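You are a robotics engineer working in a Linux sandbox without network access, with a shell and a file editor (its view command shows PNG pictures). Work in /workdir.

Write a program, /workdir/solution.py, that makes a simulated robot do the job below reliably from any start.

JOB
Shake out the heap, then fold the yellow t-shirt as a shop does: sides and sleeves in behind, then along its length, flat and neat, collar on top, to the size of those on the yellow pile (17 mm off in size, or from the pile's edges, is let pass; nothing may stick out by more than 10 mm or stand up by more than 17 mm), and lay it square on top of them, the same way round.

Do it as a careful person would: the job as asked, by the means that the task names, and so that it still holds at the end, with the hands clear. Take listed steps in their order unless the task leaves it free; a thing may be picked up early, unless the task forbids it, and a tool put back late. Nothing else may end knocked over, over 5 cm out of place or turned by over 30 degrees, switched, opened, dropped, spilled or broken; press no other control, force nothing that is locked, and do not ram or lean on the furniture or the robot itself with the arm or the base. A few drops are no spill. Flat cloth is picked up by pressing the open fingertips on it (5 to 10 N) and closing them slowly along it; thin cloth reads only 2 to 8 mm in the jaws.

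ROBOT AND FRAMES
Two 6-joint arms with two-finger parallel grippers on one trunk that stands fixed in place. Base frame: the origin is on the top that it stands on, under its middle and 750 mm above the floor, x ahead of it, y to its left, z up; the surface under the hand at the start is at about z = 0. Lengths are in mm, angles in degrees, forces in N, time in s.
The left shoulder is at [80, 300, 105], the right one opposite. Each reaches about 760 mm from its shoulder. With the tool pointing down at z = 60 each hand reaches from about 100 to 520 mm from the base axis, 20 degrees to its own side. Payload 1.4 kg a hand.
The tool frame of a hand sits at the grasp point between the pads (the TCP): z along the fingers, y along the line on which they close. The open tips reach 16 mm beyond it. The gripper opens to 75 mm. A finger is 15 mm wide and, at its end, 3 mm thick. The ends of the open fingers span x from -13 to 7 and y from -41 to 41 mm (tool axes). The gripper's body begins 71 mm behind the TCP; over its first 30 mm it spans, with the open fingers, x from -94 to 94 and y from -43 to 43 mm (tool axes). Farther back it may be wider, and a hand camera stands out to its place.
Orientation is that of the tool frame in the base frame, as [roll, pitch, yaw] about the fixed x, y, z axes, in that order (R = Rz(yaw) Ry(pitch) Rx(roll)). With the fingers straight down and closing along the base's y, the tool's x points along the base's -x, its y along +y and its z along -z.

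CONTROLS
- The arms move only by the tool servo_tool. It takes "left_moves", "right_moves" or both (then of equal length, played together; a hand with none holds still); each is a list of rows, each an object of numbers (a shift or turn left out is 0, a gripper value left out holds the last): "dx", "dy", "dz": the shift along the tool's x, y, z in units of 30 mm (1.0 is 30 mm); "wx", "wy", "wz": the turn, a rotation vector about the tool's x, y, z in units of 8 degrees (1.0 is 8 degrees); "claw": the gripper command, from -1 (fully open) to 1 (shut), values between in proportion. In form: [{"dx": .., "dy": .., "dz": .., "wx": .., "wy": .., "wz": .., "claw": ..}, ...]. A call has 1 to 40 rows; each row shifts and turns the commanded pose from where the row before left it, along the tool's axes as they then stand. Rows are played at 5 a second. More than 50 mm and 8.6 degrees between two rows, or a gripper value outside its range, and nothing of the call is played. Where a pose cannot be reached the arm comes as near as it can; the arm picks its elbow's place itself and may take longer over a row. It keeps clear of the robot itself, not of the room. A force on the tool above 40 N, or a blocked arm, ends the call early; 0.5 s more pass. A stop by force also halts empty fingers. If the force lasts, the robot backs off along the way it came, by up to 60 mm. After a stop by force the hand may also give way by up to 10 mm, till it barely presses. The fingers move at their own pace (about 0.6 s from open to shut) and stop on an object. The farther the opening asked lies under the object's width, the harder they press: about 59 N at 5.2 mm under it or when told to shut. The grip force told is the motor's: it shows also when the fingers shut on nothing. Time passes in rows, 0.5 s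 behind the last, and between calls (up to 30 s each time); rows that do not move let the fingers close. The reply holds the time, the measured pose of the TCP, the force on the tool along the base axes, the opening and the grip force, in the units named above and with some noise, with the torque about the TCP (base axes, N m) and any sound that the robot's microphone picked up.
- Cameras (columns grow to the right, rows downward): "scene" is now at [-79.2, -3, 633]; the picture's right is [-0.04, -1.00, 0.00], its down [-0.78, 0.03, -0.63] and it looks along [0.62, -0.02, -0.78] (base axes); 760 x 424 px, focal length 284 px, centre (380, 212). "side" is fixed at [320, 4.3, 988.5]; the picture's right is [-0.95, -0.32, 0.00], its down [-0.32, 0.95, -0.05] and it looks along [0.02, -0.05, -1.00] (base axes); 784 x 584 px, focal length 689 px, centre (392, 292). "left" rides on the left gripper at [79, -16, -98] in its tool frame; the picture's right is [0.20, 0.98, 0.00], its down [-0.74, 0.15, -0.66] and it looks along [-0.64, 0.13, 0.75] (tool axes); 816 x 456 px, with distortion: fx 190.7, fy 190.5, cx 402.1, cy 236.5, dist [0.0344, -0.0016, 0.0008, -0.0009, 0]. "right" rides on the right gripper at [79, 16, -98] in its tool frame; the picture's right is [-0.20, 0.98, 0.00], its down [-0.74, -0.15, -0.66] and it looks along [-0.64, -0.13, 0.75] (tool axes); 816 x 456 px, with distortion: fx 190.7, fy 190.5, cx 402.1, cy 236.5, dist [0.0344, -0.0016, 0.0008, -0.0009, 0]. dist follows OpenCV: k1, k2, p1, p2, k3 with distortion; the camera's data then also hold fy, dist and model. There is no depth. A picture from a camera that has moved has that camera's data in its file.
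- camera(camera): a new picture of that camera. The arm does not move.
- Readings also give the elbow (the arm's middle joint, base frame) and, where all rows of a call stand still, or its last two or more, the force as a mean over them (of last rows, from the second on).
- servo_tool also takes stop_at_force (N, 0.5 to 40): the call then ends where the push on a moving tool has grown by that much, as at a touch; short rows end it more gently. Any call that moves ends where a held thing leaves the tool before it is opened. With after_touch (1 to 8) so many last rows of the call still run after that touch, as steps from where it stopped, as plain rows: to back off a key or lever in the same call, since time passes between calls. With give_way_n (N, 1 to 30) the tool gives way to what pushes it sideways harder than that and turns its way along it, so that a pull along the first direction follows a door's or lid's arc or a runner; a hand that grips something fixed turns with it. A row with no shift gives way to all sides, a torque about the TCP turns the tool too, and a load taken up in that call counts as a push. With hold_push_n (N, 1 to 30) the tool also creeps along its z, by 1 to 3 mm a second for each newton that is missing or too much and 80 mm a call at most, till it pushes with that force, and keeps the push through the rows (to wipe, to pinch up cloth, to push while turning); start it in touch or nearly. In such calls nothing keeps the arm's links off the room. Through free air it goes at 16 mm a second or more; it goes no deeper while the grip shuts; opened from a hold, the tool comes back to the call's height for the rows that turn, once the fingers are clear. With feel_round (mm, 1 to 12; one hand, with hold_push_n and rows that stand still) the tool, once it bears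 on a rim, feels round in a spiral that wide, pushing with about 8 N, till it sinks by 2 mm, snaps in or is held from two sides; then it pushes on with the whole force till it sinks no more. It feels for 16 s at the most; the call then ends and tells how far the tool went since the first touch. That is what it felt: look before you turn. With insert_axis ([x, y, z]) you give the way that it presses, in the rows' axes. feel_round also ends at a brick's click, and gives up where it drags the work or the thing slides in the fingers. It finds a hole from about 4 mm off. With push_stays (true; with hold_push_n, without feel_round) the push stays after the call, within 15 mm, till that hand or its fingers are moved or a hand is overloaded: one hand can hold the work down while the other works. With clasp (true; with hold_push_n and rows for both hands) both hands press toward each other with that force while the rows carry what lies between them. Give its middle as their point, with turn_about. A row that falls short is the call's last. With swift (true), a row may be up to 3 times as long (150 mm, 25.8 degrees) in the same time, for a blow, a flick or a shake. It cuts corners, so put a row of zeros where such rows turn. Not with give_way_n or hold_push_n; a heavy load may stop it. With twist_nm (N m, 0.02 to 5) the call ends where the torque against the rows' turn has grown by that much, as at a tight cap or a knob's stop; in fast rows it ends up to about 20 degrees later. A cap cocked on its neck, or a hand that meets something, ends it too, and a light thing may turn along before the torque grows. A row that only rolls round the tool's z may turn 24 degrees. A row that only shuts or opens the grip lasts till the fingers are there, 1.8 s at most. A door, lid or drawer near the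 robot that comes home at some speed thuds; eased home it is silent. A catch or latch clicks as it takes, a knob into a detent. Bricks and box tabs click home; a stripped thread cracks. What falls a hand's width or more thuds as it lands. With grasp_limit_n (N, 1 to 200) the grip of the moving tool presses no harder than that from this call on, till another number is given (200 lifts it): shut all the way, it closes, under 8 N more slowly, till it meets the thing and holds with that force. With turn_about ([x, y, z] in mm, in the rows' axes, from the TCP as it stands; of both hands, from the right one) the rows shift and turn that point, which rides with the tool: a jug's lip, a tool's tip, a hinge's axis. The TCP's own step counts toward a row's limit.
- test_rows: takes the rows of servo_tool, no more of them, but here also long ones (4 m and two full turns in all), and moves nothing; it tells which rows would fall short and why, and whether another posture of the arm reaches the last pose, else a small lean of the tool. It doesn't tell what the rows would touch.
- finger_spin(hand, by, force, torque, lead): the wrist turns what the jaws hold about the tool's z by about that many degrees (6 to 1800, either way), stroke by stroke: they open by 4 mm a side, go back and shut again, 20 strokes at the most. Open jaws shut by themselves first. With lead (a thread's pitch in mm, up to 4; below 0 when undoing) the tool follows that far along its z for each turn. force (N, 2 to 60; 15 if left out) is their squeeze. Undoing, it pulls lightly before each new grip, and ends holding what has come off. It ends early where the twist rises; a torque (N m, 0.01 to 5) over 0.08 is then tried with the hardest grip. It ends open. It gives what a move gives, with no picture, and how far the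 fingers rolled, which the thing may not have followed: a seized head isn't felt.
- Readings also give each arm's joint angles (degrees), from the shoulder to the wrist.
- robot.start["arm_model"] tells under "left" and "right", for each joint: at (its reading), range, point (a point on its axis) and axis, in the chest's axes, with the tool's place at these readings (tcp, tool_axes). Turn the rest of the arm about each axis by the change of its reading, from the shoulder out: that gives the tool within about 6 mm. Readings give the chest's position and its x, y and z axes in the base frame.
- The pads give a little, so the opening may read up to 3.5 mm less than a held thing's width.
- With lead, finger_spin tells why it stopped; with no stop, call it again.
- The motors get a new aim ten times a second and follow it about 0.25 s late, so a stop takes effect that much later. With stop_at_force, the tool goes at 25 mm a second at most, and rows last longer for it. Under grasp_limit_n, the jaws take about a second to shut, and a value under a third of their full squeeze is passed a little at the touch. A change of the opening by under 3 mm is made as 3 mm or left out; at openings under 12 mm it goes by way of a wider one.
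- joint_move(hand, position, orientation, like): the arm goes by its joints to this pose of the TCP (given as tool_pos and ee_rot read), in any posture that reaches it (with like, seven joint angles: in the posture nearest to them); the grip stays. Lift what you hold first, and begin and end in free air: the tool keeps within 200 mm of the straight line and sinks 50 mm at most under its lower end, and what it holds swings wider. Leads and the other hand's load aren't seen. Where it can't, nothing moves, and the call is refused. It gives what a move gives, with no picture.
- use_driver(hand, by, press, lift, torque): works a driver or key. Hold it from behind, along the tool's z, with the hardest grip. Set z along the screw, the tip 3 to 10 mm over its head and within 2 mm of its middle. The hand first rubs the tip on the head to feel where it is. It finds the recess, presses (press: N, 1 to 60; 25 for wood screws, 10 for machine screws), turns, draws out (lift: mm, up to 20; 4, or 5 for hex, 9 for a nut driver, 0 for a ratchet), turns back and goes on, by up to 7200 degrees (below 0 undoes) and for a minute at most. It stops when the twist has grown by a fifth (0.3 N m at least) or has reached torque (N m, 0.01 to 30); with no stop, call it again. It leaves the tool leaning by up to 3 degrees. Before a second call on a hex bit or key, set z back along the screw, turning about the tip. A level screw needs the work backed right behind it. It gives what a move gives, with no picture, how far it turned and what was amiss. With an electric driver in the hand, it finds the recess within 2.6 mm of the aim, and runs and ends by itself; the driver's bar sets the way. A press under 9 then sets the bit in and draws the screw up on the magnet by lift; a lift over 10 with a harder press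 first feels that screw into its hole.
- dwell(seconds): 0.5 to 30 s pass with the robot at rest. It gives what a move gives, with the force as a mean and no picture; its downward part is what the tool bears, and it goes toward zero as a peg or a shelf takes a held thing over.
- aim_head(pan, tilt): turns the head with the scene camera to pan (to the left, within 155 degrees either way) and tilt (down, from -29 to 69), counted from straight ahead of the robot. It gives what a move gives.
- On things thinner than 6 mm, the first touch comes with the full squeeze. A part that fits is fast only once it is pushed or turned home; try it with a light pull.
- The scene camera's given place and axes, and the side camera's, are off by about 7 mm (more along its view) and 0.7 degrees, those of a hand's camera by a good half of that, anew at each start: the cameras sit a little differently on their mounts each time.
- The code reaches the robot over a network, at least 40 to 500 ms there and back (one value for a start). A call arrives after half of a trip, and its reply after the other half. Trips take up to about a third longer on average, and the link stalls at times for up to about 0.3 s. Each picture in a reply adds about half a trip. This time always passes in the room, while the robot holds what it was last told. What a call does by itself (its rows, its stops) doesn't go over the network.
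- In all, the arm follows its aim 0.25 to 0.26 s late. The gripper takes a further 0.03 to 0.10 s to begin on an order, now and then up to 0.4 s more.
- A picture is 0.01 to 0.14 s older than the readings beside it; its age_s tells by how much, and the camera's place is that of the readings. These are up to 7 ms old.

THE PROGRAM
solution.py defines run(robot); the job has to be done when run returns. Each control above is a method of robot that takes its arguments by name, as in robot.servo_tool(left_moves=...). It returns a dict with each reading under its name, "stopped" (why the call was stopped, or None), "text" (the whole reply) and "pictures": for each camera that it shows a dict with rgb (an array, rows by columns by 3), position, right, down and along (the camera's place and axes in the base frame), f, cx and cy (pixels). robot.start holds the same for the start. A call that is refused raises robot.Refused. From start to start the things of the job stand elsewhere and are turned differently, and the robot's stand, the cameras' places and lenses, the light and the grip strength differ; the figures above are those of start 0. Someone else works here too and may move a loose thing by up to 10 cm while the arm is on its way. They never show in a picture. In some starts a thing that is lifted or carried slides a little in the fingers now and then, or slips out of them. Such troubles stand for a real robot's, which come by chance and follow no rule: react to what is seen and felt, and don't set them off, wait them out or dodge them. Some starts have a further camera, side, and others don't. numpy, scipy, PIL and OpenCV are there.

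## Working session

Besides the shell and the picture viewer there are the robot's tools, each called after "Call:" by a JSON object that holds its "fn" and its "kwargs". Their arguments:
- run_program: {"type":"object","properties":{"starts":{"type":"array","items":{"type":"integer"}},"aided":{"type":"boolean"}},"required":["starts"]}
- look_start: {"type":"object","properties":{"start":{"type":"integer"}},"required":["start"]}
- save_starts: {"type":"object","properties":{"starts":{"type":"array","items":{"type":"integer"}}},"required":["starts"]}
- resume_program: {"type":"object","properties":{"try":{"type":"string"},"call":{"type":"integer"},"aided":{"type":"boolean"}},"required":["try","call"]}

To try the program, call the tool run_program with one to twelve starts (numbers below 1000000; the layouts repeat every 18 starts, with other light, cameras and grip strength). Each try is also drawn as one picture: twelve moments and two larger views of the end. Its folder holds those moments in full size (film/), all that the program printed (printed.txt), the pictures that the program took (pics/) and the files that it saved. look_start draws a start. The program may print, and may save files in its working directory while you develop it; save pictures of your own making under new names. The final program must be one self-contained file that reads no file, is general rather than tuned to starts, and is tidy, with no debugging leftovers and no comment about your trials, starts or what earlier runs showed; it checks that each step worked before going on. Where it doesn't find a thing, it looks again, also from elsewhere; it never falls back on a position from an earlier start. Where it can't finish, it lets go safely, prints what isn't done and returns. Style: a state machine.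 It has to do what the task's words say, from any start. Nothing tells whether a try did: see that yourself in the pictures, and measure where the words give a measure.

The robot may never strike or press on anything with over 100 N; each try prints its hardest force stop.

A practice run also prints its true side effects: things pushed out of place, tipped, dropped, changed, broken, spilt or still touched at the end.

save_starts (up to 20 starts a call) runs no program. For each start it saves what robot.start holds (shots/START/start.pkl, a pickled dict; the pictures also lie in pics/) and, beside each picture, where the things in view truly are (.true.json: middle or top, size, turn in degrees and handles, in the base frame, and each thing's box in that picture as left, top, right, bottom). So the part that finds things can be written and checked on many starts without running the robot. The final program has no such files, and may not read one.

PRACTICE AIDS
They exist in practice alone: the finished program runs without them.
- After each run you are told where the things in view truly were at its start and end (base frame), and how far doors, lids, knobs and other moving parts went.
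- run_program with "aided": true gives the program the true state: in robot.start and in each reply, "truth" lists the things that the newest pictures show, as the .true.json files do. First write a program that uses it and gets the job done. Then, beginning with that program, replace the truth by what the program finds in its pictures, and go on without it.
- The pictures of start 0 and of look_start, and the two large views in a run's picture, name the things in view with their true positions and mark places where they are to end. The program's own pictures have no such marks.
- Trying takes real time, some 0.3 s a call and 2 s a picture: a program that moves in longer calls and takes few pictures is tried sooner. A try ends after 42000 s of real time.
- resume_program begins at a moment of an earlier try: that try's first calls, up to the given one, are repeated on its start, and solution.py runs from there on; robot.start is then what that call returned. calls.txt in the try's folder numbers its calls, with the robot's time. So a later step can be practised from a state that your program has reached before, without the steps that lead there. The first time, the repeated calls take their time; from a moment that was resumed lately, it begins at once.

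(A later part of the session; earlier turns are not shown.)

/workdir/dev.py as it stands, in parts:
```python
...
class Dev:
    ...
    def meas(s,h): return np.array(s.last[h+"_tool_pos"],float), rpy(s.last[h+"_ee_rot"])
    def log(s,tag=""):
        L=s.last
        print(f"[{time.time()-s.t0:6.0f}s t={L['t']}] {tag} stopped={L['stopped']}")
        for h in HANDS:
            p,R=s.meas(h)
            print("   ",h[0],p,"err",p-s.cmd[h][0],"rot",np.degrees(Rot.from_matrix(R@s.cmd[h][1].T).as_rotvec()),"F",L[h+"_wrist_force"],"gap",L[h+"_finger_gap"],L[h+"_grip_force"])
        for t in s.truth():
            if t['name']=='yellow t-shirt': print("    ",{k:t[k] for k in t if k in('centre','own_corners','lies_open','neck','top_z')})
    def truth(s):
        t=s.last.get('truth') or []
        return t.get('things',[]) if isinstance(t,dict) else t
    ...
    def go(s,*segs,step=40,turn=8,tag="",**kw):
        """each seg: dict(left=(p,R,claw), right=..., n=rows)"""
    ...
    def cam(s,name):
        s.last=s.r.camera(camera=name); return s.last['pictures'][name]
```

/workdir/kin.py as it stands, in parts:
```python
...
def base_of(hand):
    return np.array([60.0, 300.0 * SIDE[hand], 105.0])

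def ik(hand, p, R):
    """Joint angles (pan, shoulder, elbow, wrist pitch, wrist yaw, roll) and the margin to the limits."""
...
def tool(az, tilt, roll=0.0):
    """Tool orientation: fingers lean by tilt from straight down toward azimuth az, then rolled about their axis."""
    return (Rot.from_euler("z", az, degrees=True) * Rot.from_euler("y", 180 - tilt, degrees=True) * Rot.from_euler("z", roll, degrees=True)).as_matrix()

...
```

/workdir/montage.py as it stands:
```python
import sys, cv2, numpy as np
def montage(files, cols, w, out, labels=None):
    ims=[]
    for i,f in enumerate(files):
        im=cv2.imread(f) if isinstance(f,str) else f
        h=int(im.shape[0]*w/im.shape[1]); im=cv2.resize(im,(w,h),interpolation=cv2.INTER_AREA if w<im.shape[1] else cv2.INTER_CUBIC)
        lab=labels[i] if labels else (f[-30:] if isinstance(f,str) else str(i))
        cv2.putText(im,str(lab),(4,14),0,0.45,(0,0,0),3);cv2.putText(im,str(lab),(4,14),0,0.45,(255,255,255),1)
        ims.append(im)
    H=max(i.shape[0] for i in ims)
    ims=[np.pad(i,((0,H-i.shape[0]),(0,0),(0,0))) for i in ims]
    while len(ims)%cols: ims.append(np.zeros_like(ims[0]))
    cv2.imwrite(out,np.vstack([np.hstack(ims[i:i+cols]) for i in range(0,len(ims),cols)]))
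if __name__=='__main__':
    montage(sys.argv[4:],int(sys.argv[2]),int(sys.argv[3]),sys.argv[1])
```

View /workdir/runs/003_start0/film.png

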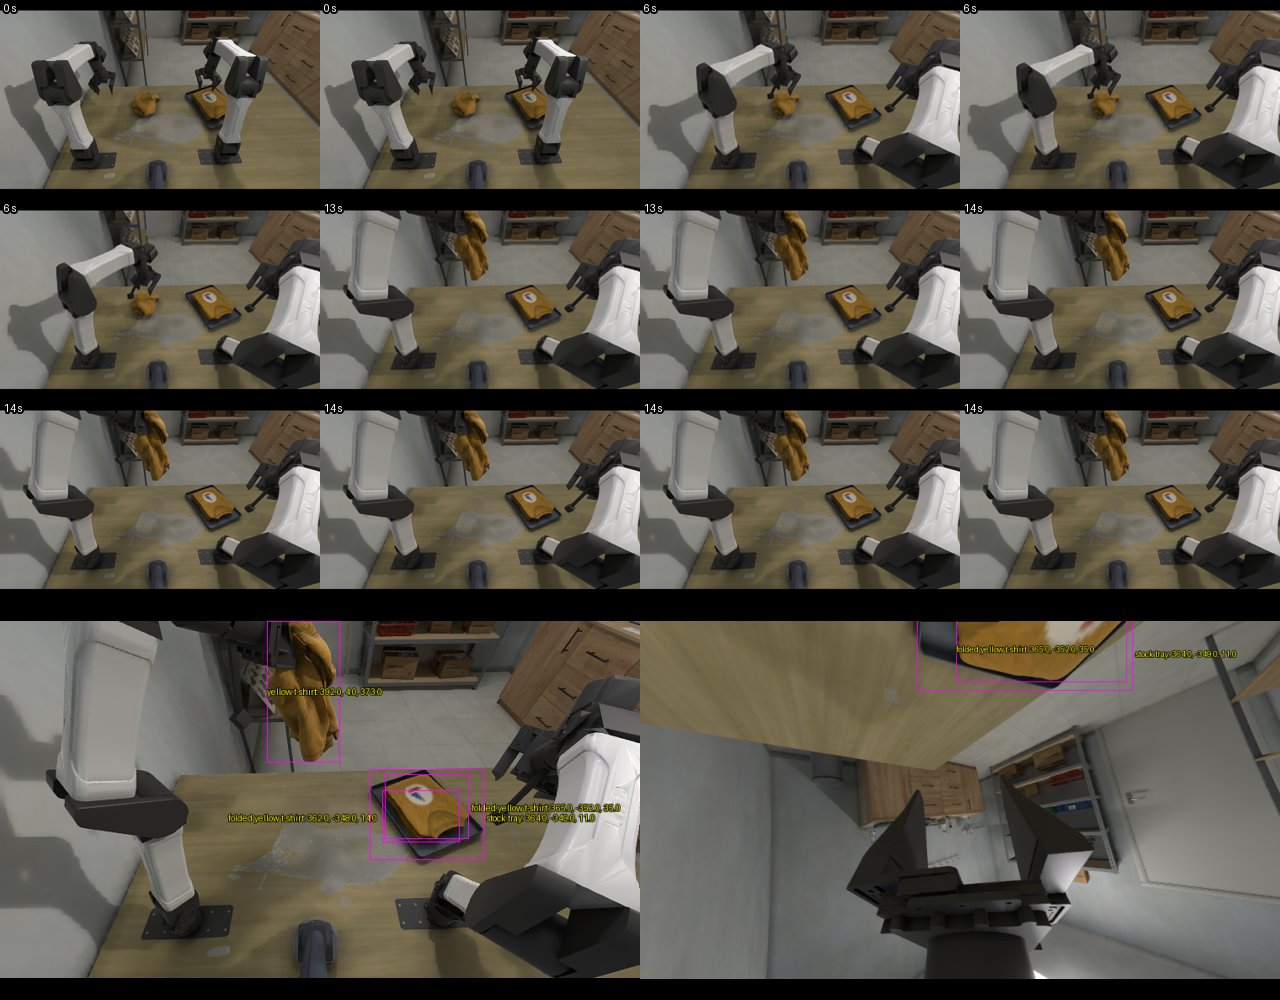

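```bash
cd /workdir; python3 montage.py v/a.png 3 640 runs/003_start0/pics/007_side.png runs/003_start0/pics/010_side.png runs/003_start0/pics/011_scene.png
```

```text
(no output)
```

View /workdir/v/a.png

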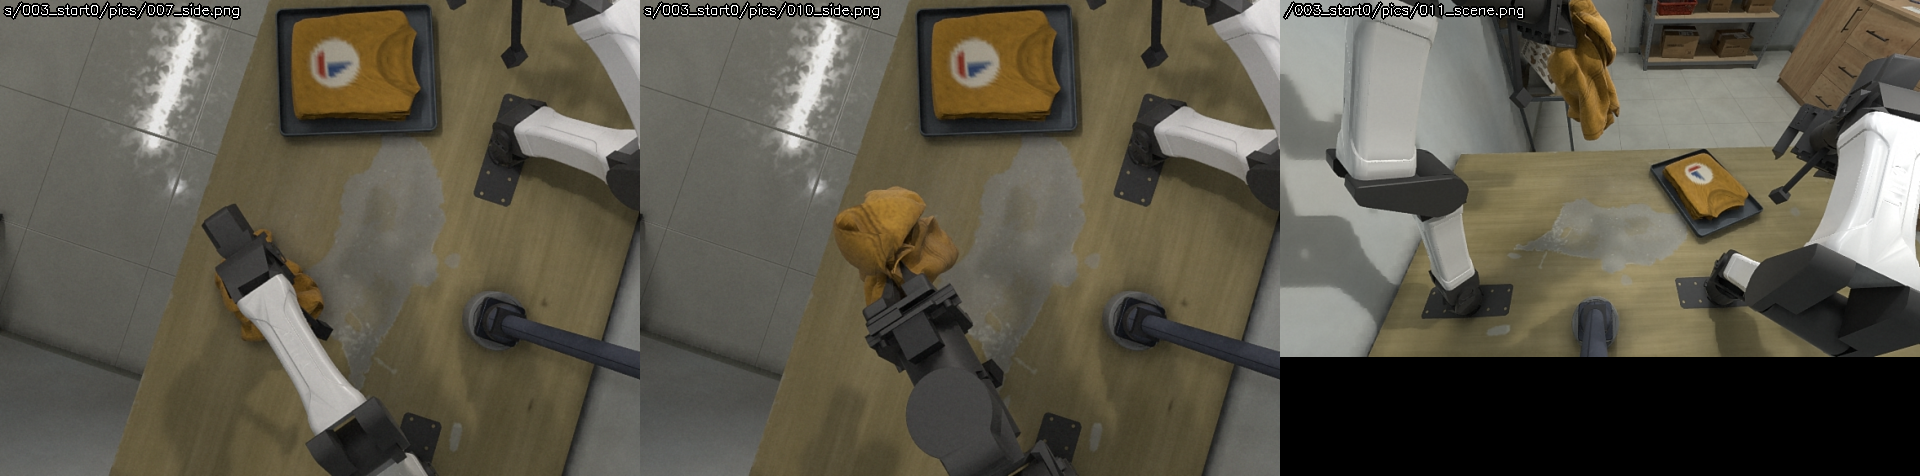

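```bash
cd /workdir; python3 - <<'EOF'
import re
s=open('dev.py').read()
s=s.replace("""        s.last=s.r.camera(camera=name); return s.last['pictures'][name]""","""        r=s.r.camera(camera=name)
        if 'truth' in r: s.last['truth']=r['truth']
        return r['pictures'][name]
    def shirt(s):
        for t in s.truth():
            if t['name']=='yellow t-shirt': return t
    def sync(s,h):
        s.cmd[h]=(s.meas(h)[0],s.cmd[h][1])
    def az(s,h,p):
        v=np.array(p[:2])-base_of(h)[:2]; return np.degrees(np.arctan2(v[1],v[0]))
    def pose(s,h,p,roll=0,mintilt=0,margin=6):
        for t in range(mintilt,125,2):
            R=tool(s.az(h,p),t,roll)
            if ik(h,p,R)[1]>margin: return (np.array(p,float),R)
        print("!! no pose",h,p); return (np.array(p,float),tool(s.az(h,p),100,roll))
    def via(s,h,p,n,roll=0,mintilt=0):
        p0=s.cmd[h][0]
        return [s.pose(h,p0+(np.array(p)-p0)*k/n,roll,mintilt) for k in range(1,n+1)]
    def pinch(s,h,tag="pinch",push=7):
        s.go({h:(),'n':3},{h:(None,None,1),'n':5},dict(n=1),hold_push_n=push,tag=tag); s.sync(h)
def variant():
    return int(os.getcwd().split('start')[-1].split('_')[0])
""")
open('dev.py','w').write(s)
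EOF
cat > solution.py <<'EOF'
import sys, os
sys.path.insert(0,'/workdir')
from dev import *
def run(robot):
    d=Dev(robot); v=variant()//18
    print("wall",time.time())
    d.go(dict(left=([380,200,160],tool(-20,20)),right=([330,-330,200],tool(0,30))),dict(left=([370,65,150],tool(-35,15))),tag="over")
    d.go(dict(left=([370,65,[55,70,80][v]],tool(-35,0))),dict(left=(None,None,1),n=3),dict(n=1),tag="grab")
    top=np.array([330,40,520.])
    d.go(dict(left=([360,65,170],tool(-38,30))),dict(left=(top,tool(-44,95))),step=48,tag="lift")
    amp=[0,60,110][v]
    if amp:
        segs=[]
        for k in range(3):
            segs+=[dict(left=(top-[0,0,amp],),n=1),dict(left=(top,),n=1)]
        d.go(*segs,swift=True,tag="shake")
    robot.aim_head(pan=0,tilt=35)
    d.cam('scene'); d.log()
    c=np.array(d.shirt()['own_corners']); k=int(np.argmin(c[:,2])); low=c[k]
    z0=top[2]-low[2]
    p1=np.array([330,20,z0+5]); p2=np.array([330,200,z0-130])
    d.go(dict(left=d.pose('left',p1,mintilt=60)),dict(left=d.pose('left',p2,mintilt=40)),tag="lay")
    robot.aim_head(pan=0,tilt=55)
    d.cam('scene'); d.cam('side'); d.log()
    low=np.array(d.shirt()['own_corners'][k])
    g=np.array([low[0],low[1]+12,24])
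    R=tool(d.az('right',g),10,0)
    d.go(dict(right=(g+[0,-20,90],R,-0.4)),dict(right=(g,R)),tag="to tip")
    d.cam('right')
    d.pinch('right')
    d.go(dict(right=(d.cmd['right'][0]+[0,0,50],),left=()),dict(left=(None,None,-1),n=2),tag="up")
    d.cam('right')
    top=np.array([270,-60,610.])
    d.go(dict(right=([330,-20,200],tool(45,40)),left=([300,330,200],tool(0,30))),dict(right=(top,tool(48,112))),step=48,tag="lift2")
    if amp:
        segs=[]
        for k in range(3):
            segs+=[dict(right=(top-[0,0,amp],),n=1),dict(right=(top,),n=1)]
        d.go(*segs,swift=True,tag="shake")
    robot.aim_head(pan=0,tilt=40)
    d.cam('scene'); d.cam('side'); d.log()
    print("wall",time.time())
EOF
```

```text
(no output)
```

Call:
{"fn": "run_program", "kwargs": {"starts": [0,18,36], "aided": true}}

```text
start 0: the program ran to its end; ended at 31 s after 18 calls; force stops 0; side effects: rs tee is still touched; picture: runs/004_start0/film.png
truly, at the start (base frame, mm): yellow t-shirt middle [381.0, 74.0, 33.0], its own corners (two of the hem, then the upper outer ends) [[393.0, 96.0, 1.0], [394.0, 44.0, 2.0], [430.0, -3.0, 1.0], [323.0, 112.0, 1.0]], the middle of its top edge [388.0, 49.0, 69.0], 18% lying open; folded yellow t-shirt middle [365.0, -352.0, 35.0], turned 111.0 degrees; folded yellow t-shirt middle [362.0, -348.0, 14.0], turned 109.0 degrees; stock tray middle [364.0, -349.0, 11.0], turned 110.0 degrees
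truly, at the end (base frame, mm): yellow t-shirt middle [291.0, -23.0, 437.0], its own corners (two of the hem, then the upper outer ends) [[297.0, -37.0, 555.0], [298.0, -61.0, 535.0], [259.0, -83.0, 294.0], [323.0, -38.0, 308.0]], the middle of its top edge [343.0, 11.0, 258.0], 9% lying open
t [-0.1  0.3 -0.2] F [0.6, 0.4, 1.6] gap 75.0 0.0
     {'centre': [345.0, 137.0, 32.0], 'top_z': 107.0, 'own_corners': [[367.0, 39.0, 2.0], [368.0, 1.0, 12.0], [339.0, 99.0, 39.0], [289.0, 47.0, 19.0]], 'lies_open': 0.21, 'neck': [352.0, 185.0, 90.0]}
[   234s t=20.3] to tip stopped=None
    l [329.6 198.3  58.5] err [-0.4 -1.7 -0.5] rot [-0.   0.  -0.9] F [-1.1, -1.0, -0.8] gap 8.3 54.7
    r [370.   50.5  30. ] err [ 3.  -0.5  6. ] rot [ 0.5 -0.5 -0.1] F [2.0, -0.1, 1.9] gap 51.4 0.1
     {'centre': [344.0, 137.0, 30.0], 'top_z': 107.0, 'own_corners': [[368.0, 33.0, 2.0], [358.0, 5.0, 13.0], [338.0, 98.0, 39.0], [289.0, 48.0, 19.0]], 'lies_open': 0.21, 'neck': [352.0, 185.0, 90.0]}
[   292s t=23.9] pinch stopped=None
    l [329.6 198.3  58.4] err [-0.4 -1.7 -0.6] rot [-0.   0.  -0.9] F [0.0, -1.2, -0.1] gap 8.3 53.9
    r [369.6  55.1  24.5] err [2.6 4.1 0.5] rot [ 1.5 -0.3 -0.1] F [-1.1, 0.2, 7.6] gap 8.5 44.2
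     {'centre': [345.0, 136.0, 30.0], 'top_z': 107.0, 'own_corners': [[362.0, 36.0, 2.0], [360.0, 13.0, 17.0], [343.0, 95.0, 40.0], [293.0, 45.0, 17.0]], 'lies_open': 0.2, 'neck': [352.0, 185.0, 90.0]}
[   321s t=25.7] up stopped=None
    l [329.7 199.4  58.4] err [-0.3 -0.6 -0.6] rot [ 0.1 -0.  -0.3] F [0.1, 0.2, 0.1] gap 75.0 0.1
    r [368.2  53.7  51.8] err [ -1.4  -1.4 -22.7] rot [ 0.2  0.6 -0. ] F [-2.2, -1.4, -0.2] gap 8.3 43.2
     {'centre': [351.0, 138.0, 25.0], 'top_z': 79.0, 'own_corners': [[361.0, 34.0, 28.0], [359.0, 12.0, 44.0], [349.0, 101.0, 38.0], [293.0, 44.0, 16.0]], 'lies_open': 0.23, 'neck': [369.0, 195.0, 67.0]}
[   371s t=29.6] lift2 stopped=None
    l [298.6 327.6 195.8] err [-1.4 -2.4 -4.2] rot [-0.   0.3  0.3] F [-0.3, -0.5, -1.1] gap 75.0 0.1
    r [275.8 -57.3 578.6] err [  5.8   2.7 -31.4] rot [-1.2  1.1 -0.5] F [-0.6, -0.6, -0.8] gap 8.3 43.4
     {'centre': [289.0, -24.0, 437.0], 'top_z': 622.0, 'own_corners': [[297.0, -37.0, 555.0], [297.0, -61.0, 534.0], [253.0, -83.0, 294.0], [319.0, -40.0, 308.0]], 'lies_open': 0.09, 'neck': [338.0, 7.0, 257.0]}
[   389s t=29.6]  stopped=None
    l [298.6 327.6 195.8] err [-1.4 -2.4 -4.2] rot [-0.   0.3  0.3] F [-0.3, -0.5, -1.1] gap 75.0 0.1
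    r [275.8 -57.3 578.6] err [  5.8   2.7 -31.4] rot [-1.2  1.1 -0.5] F [-0.6, -0.6, -0.8] gap 8.3 43.4
     {'centre': [291.0, -23.0, 437.0], 'top_z': 623.0, 'own_corners': [[297.0, -37.0, 555.0], [297.0, -61.0, 534.0], [258.0, -83.0, 294.0], [322.0, -37.0, 308.0]], 'lies_open': 0.09, 'neck': [342.0, 11.0, 258.0]}
wall 1798768112.9143255

start 18: the program ran to its end; ended at 37 s after 20 calls; force stops 0; side effects: rs tee is still touched; picture: runs/004_start18/film.png
truly, at the start (base frame, mm): yellow t-shirt middle [381.0, 74.0, 33.0], its own corners (two of the hem, then the upper outer ends) [[393.0, 96.0, 1.0], [394.0, 44.0, 2.0], [430.0, -3.0, 1.0], [323.0, 112.0, 1.0]], the middle of its top edge [388.0, 49.0, 69.0], 18% lying open; folded yellow t-shirt middle [365.0, -352.0, 35.0], turned 111.0 degrees; folded yellow t-shirt middle [362.0, -348.0, 14.0], turned 109.0 degrees; stock tray middle [364.0, -349.0, 11.0], turned 110.0 degrees
truly, at the end (base frame, mm): yellow t-shirt middle [294.0, -27.0, 353.0], its own corners (two of the hem, then the upper outer ends) [[292.0, -54.0, 569.0], [304.0, -93.0, 395.0], [235.0, 19.0, 162.0], [247.0, -50.0, 265.0]], the middle of its top edge [303.0, -33.0, 183.0], 9% lying open
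-0.   0.2] F [0.4, 0.2, 4.0] gap 52.2 0.0
     {'centre': [324.0, 166.0, 118.0], 'top_z': 271.0, 'own_corners': [[303.0, 43.0, 1.0], [372.0, 113.0, 10.0], [367.0, 153.0, 131.0], [336.0, 154.0, 45.0]], 'lies_open': 0.17, 'neck': [354.0, 184.0, 256.0]}
[   260s t=28.1] pinch stopped=None
    l [331.6 197.4 234. ] err [ 1.6 -2.6 -1. ] rot [-0.   0.3 -0.1] F [0.9, 0.2, 0.1] gap 6.7 18.3
    r [302.2  59.4  24. ] err [-1.8  5.4  0. ] rot [1.1 0.2 0.1] F [-1.3, -1.0, 6.2] gap 3.3 54.2
     {'centre': [325.0, 164.0, 119.0], 'top_z': 271.0, 'own_corners': [[311.0, 43.0, 10.0], [378.0, 118.0, 10.0], [366.0, 154.0, 131.0], [337.0, 153.0, 45.0]], 'lies_open': 0.16, 'neck': [354.0, 184.0, 256.0]}
[   278s t=29.9] up stopped=None
    l [331.  198.1 233.8] err [ 1.  -1.9 -1.2] rot [0.2 0.2 0.2] F [0.5, 1.0, 0.2] gap 74.7 0.0
    r [305.   60.8  56.8] err [  2.8   1.4 -17.2] rot [0.7 0.5 0. ] F [-1.8, -1.8, -0.9] gap 3.3 54.1
     {'centre': [340.0, 182.0, 23.0], 'top_z': 81.0, 'own_corners': [[314.0, 43.0, 40.0], [382.0, 104.0, 11.0], [406.0, 123.0, 4.0], [349.0, 152.0, 12.0]], 'lies_open': 0.27, 'neck': [415.0, 226.0, 36.0]}
[   313s t=33.6] lift2 stopped=None
    l [302.  331.2 200.6] err [2.  1.2 0.6] rot [ 0.3 -0.3  0.5] F [0.0, 0.2, -0.1] gap 74.7 0.0
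    r [275.4 -57.7 583.7] err [  5.4   2.3 -26.3] rot [-1.1  1.   0.1] F [-0.1, -0.9, -5.0] gap 3.3 53.5
     {'centre': [301.0, -19.0, 353.0], 'top_z': 597.0, 'own_corners': [[295.0, -51.0, 568.0], [359.0, -77.0, 393.0], [214.0, 31.0, 168.0], [297.0, -113.0, 270.0]], 'lies_open': 0.11, 'neck': [316.0, -13.0, 184.0]}
[   328s t=35.5] shake stopped=None
    l [302.  331.1 200.5] err [2.  1.1 0.5] rot [ 0.3 -0.3  0.4] F [0.2, 0.0, 0.5] gap 74.7 0.0
    r [274.1 -60.8 584.6] err [  4.1  -0.8 -25.4] rot [-0.9  0.9  0.1] F [-1.0, -1.0, -3.9] gap 3.3 53.9
     {'centre': [298.0, -26.0, 353.0], 'top_z': 598.0, 'own_corners': [[292.0, -54.0, 569.0], [314.0, -94.0, 394.0], [246.0, 21.0, 159.0], [251.0, -48.0, 265.0]], 'lies_open': 0.09, 'neck': [310.0, -30.0, 183.0]}
[   344s t=35.5]  stopped=None
    l [302.  331.1 200.5] err [2.  1.1 0.5] rot [ 0.3 -0.3  0.4] F [0.2, 0.0, 0.5] gap 74.7 0.0
    r [274.1 -60.8 584.6] err [  4.1  -0.8 -25.4] rot [-0.9  0.9  0.1] F [-1.0, -1.0, -3.9] gap 3.3 53.9
     {'centre': [294.0, -27.0, 353.0], 'top_z': 598.0, 'own_corners': [[292.0, -54.0, 569.0], [303.0, -93.0, 395.0], [234.0, 18.0, 162.0], [246.0, -49.0, 265.0]], 'lies_open': 0.09, 'neck': [303.0, -32.0, 182.0]}
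wall 1798768067.393137

start 36: the program ran to its end; ended at 36 s after 20 calls; force stops 0; side effects: rs tee is still touched; picture: runs/004_start36/film.png
truly, at the start (base frame, mm): yellow t-shirt middle [381.0, 74.0, 33.0], its own corners (two of the hem, then the upper outer ends) [[393.0, 96.0, 1.0], [394.0, 44.0, 2.0], [430.0, -3.0, 1.0], [323.0, 112.0, 1.0]], the middle of its top edge [388.0, 49.0, 69.0], 18% lying open; folded yellow t-shirt middle [365.0, -352.0, 35.0], turned 111.0 degrees; folded yellow t-shirt middle [362.0, -348.0, 14.0], turned 109.0 degrees; stock tray middle [364.0, -349.0, 11.0], turned 110.0 degrees
truly, at the end (base frame, mm): yellow t-shirt middle [282.0, -33.0, 351.0], its own corners (two of the hem, then the upper outer ends) [[280.0, -44.0, 573.0], [241.0, -42.0, 375.0], [361.0, -29.0, 152.0], [183.0, -36.0, 267.0]], the middle of its top edge [279.0, -77.0, 185.0], 11% lying open
 [0.7, 1.0, 0.4] gap 51.9 0.1
     {'centre': [319.0, 166.0, 113.0], 'top_z': 273.0, 'own_corners': [[292.0, 42.0, 2.0], [373.0, 93.0, 5.0], [359.0, 196.0, 91.0], [320.0, 135.0, 41.0]], 'lies_open': 0.17, 'neck': [355.0, 168.0, 259.0]}
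[   257s t=27.4] pinch stopped=None
    l [329.9 198.2 243.3] err [-0.1 -1.8 -4.7] rot [ 0.1  0.5 -0.1] F [-0.4, 0.1, -0.8] gap 5.9 21.1
    r [294.9  58.7  22.6] err [ 0.9  4.7 -1.4] rot [1.2 0.2 0. ] F [-1.2, -0.5, 8.5] gap 3.1 51.2
     {'centre': [321.0, 164.0, 113.0], 'top_z': 273.0, 'own_corners': [[297.0, 48.0, 1.0], [376.0, 96.0, 3.0], [360.0, 196.0, 91.0], [325.0, 133.0, 41.0]], 'lies_open': 0.16, 'neck': [354.0, 169.0, 259.0]}
[   273s t=29.2] up stopped=None
    l [330.4 198.5 244.4] err [ 0.4 -1.5 -3.6] rot [-0.1  0.3 -0.2] F [-0.7, -1.1, 0.6] gap 74.9 0.0
    r [295.6  58.4  55.5] err [  0.7  -0.3 -17.1] rot [ 0.4  0.4 -0. ] F [-1.4, -0.4, 0.4] gap 2.7 51.2
     {'centre': [345.0, 187.0, 23.0], 'top_z': 74.0, 'own_corners': [[298.0, 48.0, 33.0], [370.0, 81.0, 7.0], [365.0, 191.0, 1.0], [333.0, 149.0, 37.0]], 'lies_open': 0.26, 'neck': [444.0, 232.0, 39.0]}
[   304s t=32.9] lift2 stopped=None
    l [298.2 327.9 201.2] err [-1.8 -2.1  1.2] rot [ 0.3 -0.2  0.3] F [0.2, -0.4, 1.4] gap 74.9 0.1
    r [273.8 -59.7 585.9] err [  3.8   0.3 -24.1] rot [-0.9  0.9  0.1] F [-0.8, -0.8, -4.1] gap 2.7 50.8
     {'centre': [294.0, -17.0, 359.0], 'top_z': 605.0, 'own_corners': [[290.0, -42.0, 575.0], [297.0, -96.0, 379.0], [322.0, 83.0, 172.0], [255.0, 70.0, 291.0]], 'lies_open': 0.14, 'neck': [294.0, -111.0, 197.0]}
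[   318s t=34.7] shake stopped=None
    l [298.2 327.8 201.1] err [-1.8 -2.2  1.1] rot [ 0.3 -0.2  0.3] F [0.2, -0.7, 1.1] gap 74.9 0.1
    r [264.  -61.4 583.1] err [ -6.   -1.4 -26.9] rot [-0.6  0.7  0.3] F [-1.0, -0.7, -1.5] gap 2.7 51.0
     {'centre': [282.0, -32.0, 351.0], 'top_z': 603.0, 'own_corners': [[280.0, -44.0, 573.0], [249.0, -29.0, 377.0], [348.0, -40.0, 153.0], [195.0, -27.0, 265.0]], 'lies_open': 0.1, 'neck': [291.0, -74.0, 185.0]}
[   330s t=34.7]  stopped=None
    l [298.2 327.8 201.1] err [-1.8 -2.2  1.1] rot [ 0.3 -0.2  0.3] F [0.2, -0.7, 1.1] gap 74.9 0.1
    r [264.  -61.4 583.1] err [ -6.   -1.4 -26.9] rot [-0.6  0.7  0.3] F [-1.0, -0.7, -1.5] gap 2.7 51.0
     {'centre': [282.0, -32.0, 351.0], 'top_z': 603.0, 'own_corners': [[280.0, -44.0, 573.0], [241.0, -42.0, 375.0], [361.0, -27.0, 152.0], [185.0, -36.0, 266.0]], 'lies_open': 0.11, 'neck': [278.0, -75.0, 185.0]}
wall 1798768053.8928392
```

```bash
cd /workdir; grep wall runs/004_*/printed.txt; cat runs/004_start36/printed.txt | cut -c1-250; ls runs/004_start36/pics; python3 montage.py v/a.png 4 480 $(for s in 0 18 36; do ls runs/004_start$s/pics/*.png | grep -v 000_; done)
```

```text
runs/004_start0/printed.txt:wall 1798767723.6887765
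runs/004_start0/printed.txt:wall 1798768112.9143255
runs/004_start18/printed.txt:wall 1798767723.560031
runs/004_start18/printed.txt:wall 1798768067.393137
runs/004_start36/printed.txt:wall 1798767723.5758302
runs/004_start36/printed.txt:wall 1798768053.8928392
wall 1798767723.5758302
[     1s t=2.2] over stopped=None
    l [367.8  64.7 149.8] err [-2.2 -0.3 -0.2] rot [-0.1 -0.1 -0.2] F [1.9, -0.8, 0.1] gap 74.9 0.1
    r [ 329.  -331.   198.1] err [-1.  -1.  -1.9] rot [-0.2  0.3 -0.3] F [0.2, 1.1, 0.4] gap 74.9 0.1
     {'centre': [381.0, 74.0, 33.0], 'top_z': 106.0, 'own_corners': [[393.0, 96.0, 1.0], [394.0, 44.0, 2.0], [430.0, -3.0, 1.0], [323.0, 112.0, 1.0]], 'lies_open': 0.18, 'neck': [388.0, 49.0, 69.0]}
[    72s t=10.0] grab stopped=None
    l [368.1  64.6  79.9] err [-1.9 -0.4 -0.1] rot [ 0.1  0.1 -0.1] F [-2.0, 0.4, -0.1] gap 6.2 22.1
    r [ 329.  -330.9  198. ] err [-1.  -0.9 -2. ] rot [-0.2  0.3 -0.3] F [-0.6, 0.5, 0.8] gap 74.9 0.0
     {'centre': [380.0, 72.0, 30.0], 'top_z': 93.0, 'own_corners': [[393.0, 96.0, 1.0], [394.0, 44.0, 2.0], [431.0, -3.0, 1.0], [323.0, 112.0, 1.0]], 'lies_open': 0.18, 'neck': [390.0, 28.0, 65.0]}
[   104s t=13.2] lift stopped=None
    l [331.8  37.7 512.9] err [ 1.8 -2.3 -7.1] rot [0.9 1.1 0.2] F [-0.9, 1.3, -5.7] gap 6.2 21.9
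    r [ 329.  -330.9  198. ] err [-1.  -0.9 -2. ] rot [-0.2  0.3 -0.3] F [1.5, 0.7, 1.0] gap 74.9 0.0
     {'centre': [349.0, 2.0, 389.0], 'top_z': 570.0, 'own_corners': [[356.0, 10.0, 155.0], [356.0, -78.0, 249.0], [387.0, -19.0, 409.0], [346.0, -42.0, 329.0]], 'lies_open': 0.09, 'neck': [322.0, 15.0, 552.0]}
[   124s t=15.0] shake stopped=None
    l [336.1  33.8 512.3] err [ 6.1 -6.2 -7.7] rot [0.5 0.6 0.1] F [1.1, 1.2, -1.9] gap 5.9 21.6
    r [ 328.9 -331.   198. ] err [-1.1 -1.  -2. ] rot [-0.2  0.3 -0.3] F [1.0, 0.5, 0.4] gap 74.9 0.0
     {'centre': [353.0, -2.0, 387.0], 'top_z': 563.0, 'own_corners': [[371.0, 13.0, 144.0], [366.0, -86.0, 248.0], [406.0, -25.0, 406.0], [342.0, -57.0, 331.0]], 'lies_open': 0.09, 'neck': [324.0, 12.0, 550.0]}
[   141s t=15.0]  stopped=None
    l [336.1  33.8 512.3] err [ 6.1 -6.2 -7.7] rot [0.5 0.6 0.1] F [1.1, 1.2, -1.9] gap 5.9 21.6
    r [ 328.9 -331.   198. ] err [-1.1 -1.  -2. ] rot [-0.2  0.3 -0.3] F [1.0, 0.5, 0.4] gap 74.9 0.0
     {'centre': [349.0, 8.0, 384.0], 'top_z': 561.0, 'own_corners': [[360.0, 33.0, 142.0], [348.0, -56.0, 237.0], [390.0, -8.0, 396.0], [334.0, -41.0, 324.0]], 'lies_open': 0.08, 'neck': [324.0, 12.0, 548.0]}
[   172s t=19.1] lay stopped=None
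    l [329.6 197.4 243.5] err [-0.4 -2.6 -4.5] rot [ 0.2  0.5 -0.3] F [-2.2, 1.2, -3.2] gap 5.9 21.7
    r [ 328.9 -330.9  198. ] err [-1.1 -0.9 -2. ] rot [-0.2  0.3 -0.3] F [0.7, -0.6, 0.3] gap 74.9 0.1
     {'centre': [319.0, 166.0, 113.0], 'top_z': 273.0, 'own_corners': [[294.0, 42.0, 2.0], [373.0, 93.0, 5.0], [359.0, 196.0, 91.0], [320.0, 134.0, 41.0]], 'lies_open': 0.17, 'neck': [354.0, 169.0, 259.0]}
[   186s t=19.1]  stopped=None
    l [329.6 197.4 243.5] err [-0.4 -2.6 -4.5] rot [ 0.2  0.5 -0.3] F [-2.2, 1.2, -3.2] gap 5.9 21.7
    r [ 328.9 -330.9  198. ] err [-1.1 -0.9 -2. ] rot [-0.2  0.3 -0.3] F [0.7, -0.6, 0.3] gap 74.9 0.1
     {'centre': [319.0, 166.0, 113.0], 'top_z': 273.0, 'own_corners': [[294.0, 42.0, 2.0], [373.0, 93.0, 5.0], [359.0, 195.0, 91.0], [320.0, 134.0, 41.0]], 'lies_open': 0.17, 'neck': [354.0, 169.0, 259.0]}
[   217s t=23.9] to tip stopped=None
    l [329.9 198.3 243.3] err [-0.1 -1.7 -4.7] rot [ 0.1  0.5 -0.1] F [-1.1, 0.2, -0.6] gap 5.9 21.5
    r [295.9  55.5  26. ] err [1.9 1.5 2. ] rot [ 0.5 -0.3 -0.2] F [0.7, 1.0, 0.4] gap 51.9 0.1
     {'centre': [319.0, 166.0, 113.0], 'top_z': 273.0, 'own_corners': [[292.0, 42.0, 2.0], [373.0, 93.0, 5.0], [359.0, 196.0, 91.0], [320.0, 135.0, 41.0]], 'lies_open': 0.17, 'neck': [355.0, 168.0, 259.0]}
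[   257s t=27.4] pinch stopped=None
    l [329.9 198.2 243.3] err [-0.1 -1.8 -4.7] rot [ 0.1  0.5 -0.1] F [-0.4, 0.1, -0.8] gap 5.9 21.1
    r [294.9  58.7  22.6] err [ 0.9  4.7 -1.4] rot [1.2 0.2 0. ] F [-1.2, -0.5, 8.5] gap 3.1 51.2
     {'centre': [321.0, 164.0, 113.0], 'top_z': 273.0, 'own_corners': [[297.0, 48.0, 1.0], [376.0, 96.0, 3.0], [360.0, 196.0, 91.0], [325.0, 133.0, 41.0]], 'lies_open': 0.16, 'neck': [354.0, 169.0, 259.0]}
[   273s t=29.2] up stopped=None
    l [330.4 198.5 244.4] err [ 0.4 -1.5 -3.6] rot [-0.1  0.3 -0.2] F [-0.7, -1.1, 0.6] gap 74.9 0.0
    r [295.6  58.4  55.5] err [  0.7  -0.3 -17.1] rot [ 0.4  0.4 -0. ] F [-1.4, -0.4, 0.4] gap 2.7 51.2
     {'centre': [345.0, 187.0, 23.0], 'top_z': 74.0, 'own_corners': [[298.0, 48.0, 33.0], [370.0, 81.0, 7.0], [365.0, 191.0, 1.0], [333.0, 149.0, 37.0]], 'lies_open': 0.26, 'neck': [444.0, 232.0, 39.0]}
[   304s t=32.9] lift2 stopped=None
    l [298.2 327.9 201.2] err [-1.8 -2.1  1.2] rot [ 0.3 -0.2  0.3] F [0.2, -0.4, 1.4] gap 74.9 0.1
    r [273.8 -59.7 585.9] err [  3.8   0.3 -24.1] rot [-0.9  0.9  0.1] F [-0.8, -0.8, -4.1] gap 2.7 50.8
     {'centre': [294.0, -17.0, 359.0], 'top_z': 605.0, 'own_corners': [[290.0, -42.0, 575.0], [297.0, -96.0, 379.0], [322.0, 83.0, 172.0], [255.0, 70.0, 291.0]], 'lies_open': 0.14, 'neck': [294.0, -111.0, 197.0]}
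[   318s t=34.7] shake stopped=None
    l [298.2 327.8 201.1] err [-1.8 -2.2  1.1] rot [ 0.3 -0.2  0.3] F [0.2, -0.7, 1.1] gap 74.9 0.1
    r [264.  -61.4 583.1] err [ -6.   -1.4 -26.9] rot [-0.6  0.7  0.3] F [-1.0, -0.7, -1.5] gap 2.7 51.0
     {'centre': [282.0, -32.0, 351.0], 'top_z': 603.0, 'own_corners': [[280.0, -44.0, 573.0], [249.0, -29.0, 377.0], [348.0, -40.0, 153.0], [195.0, -27.0, 265.0]], 'lies_open': 0.1, 'neck': [291.0, -74.0, 185.0]}
[   330s t=34.7]  stopped=None
    l [298.2 327.8 201.1] err [-1.8 -2.2  1.1] rot [ 0.3 -0.2  0.3] F [0.2, -0.7, 1.1] gap 74.9 0.1
    r [264.  -61.4 583.1] err [ -6.   -1.4 -26.9] rot [-0.6  0.7  0.3] F [-1.0, -0.7, -1.5] gap 2.7 51.0
     {'centre': [282.0, -32.0, 351.0], 'top_z': 603.0, 'own_corners': [[280.0, -44.0, 573.0], [241.0, -42.0, 375.0], [361.0, -27.0, 152.0], [185.0, -36.0, 266.0]], 'lies_open': 0.11, 'neck': [278.0, -75.0, 185.0]}
wall 1798768053.8928392
000_left.json
000_left.png
000_right.json
000_right.png
000_scene.json
000_scene.png
000_side.json
000_side.png
008_scene.json
008_scene.png
011_scene.json
011_scene.png
012_side.json
012_side.png
014_right.json
014_right.png
018_right.json
018_right.png
023_scene.json
023_scene.png
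024_side.json
024_side.png
```

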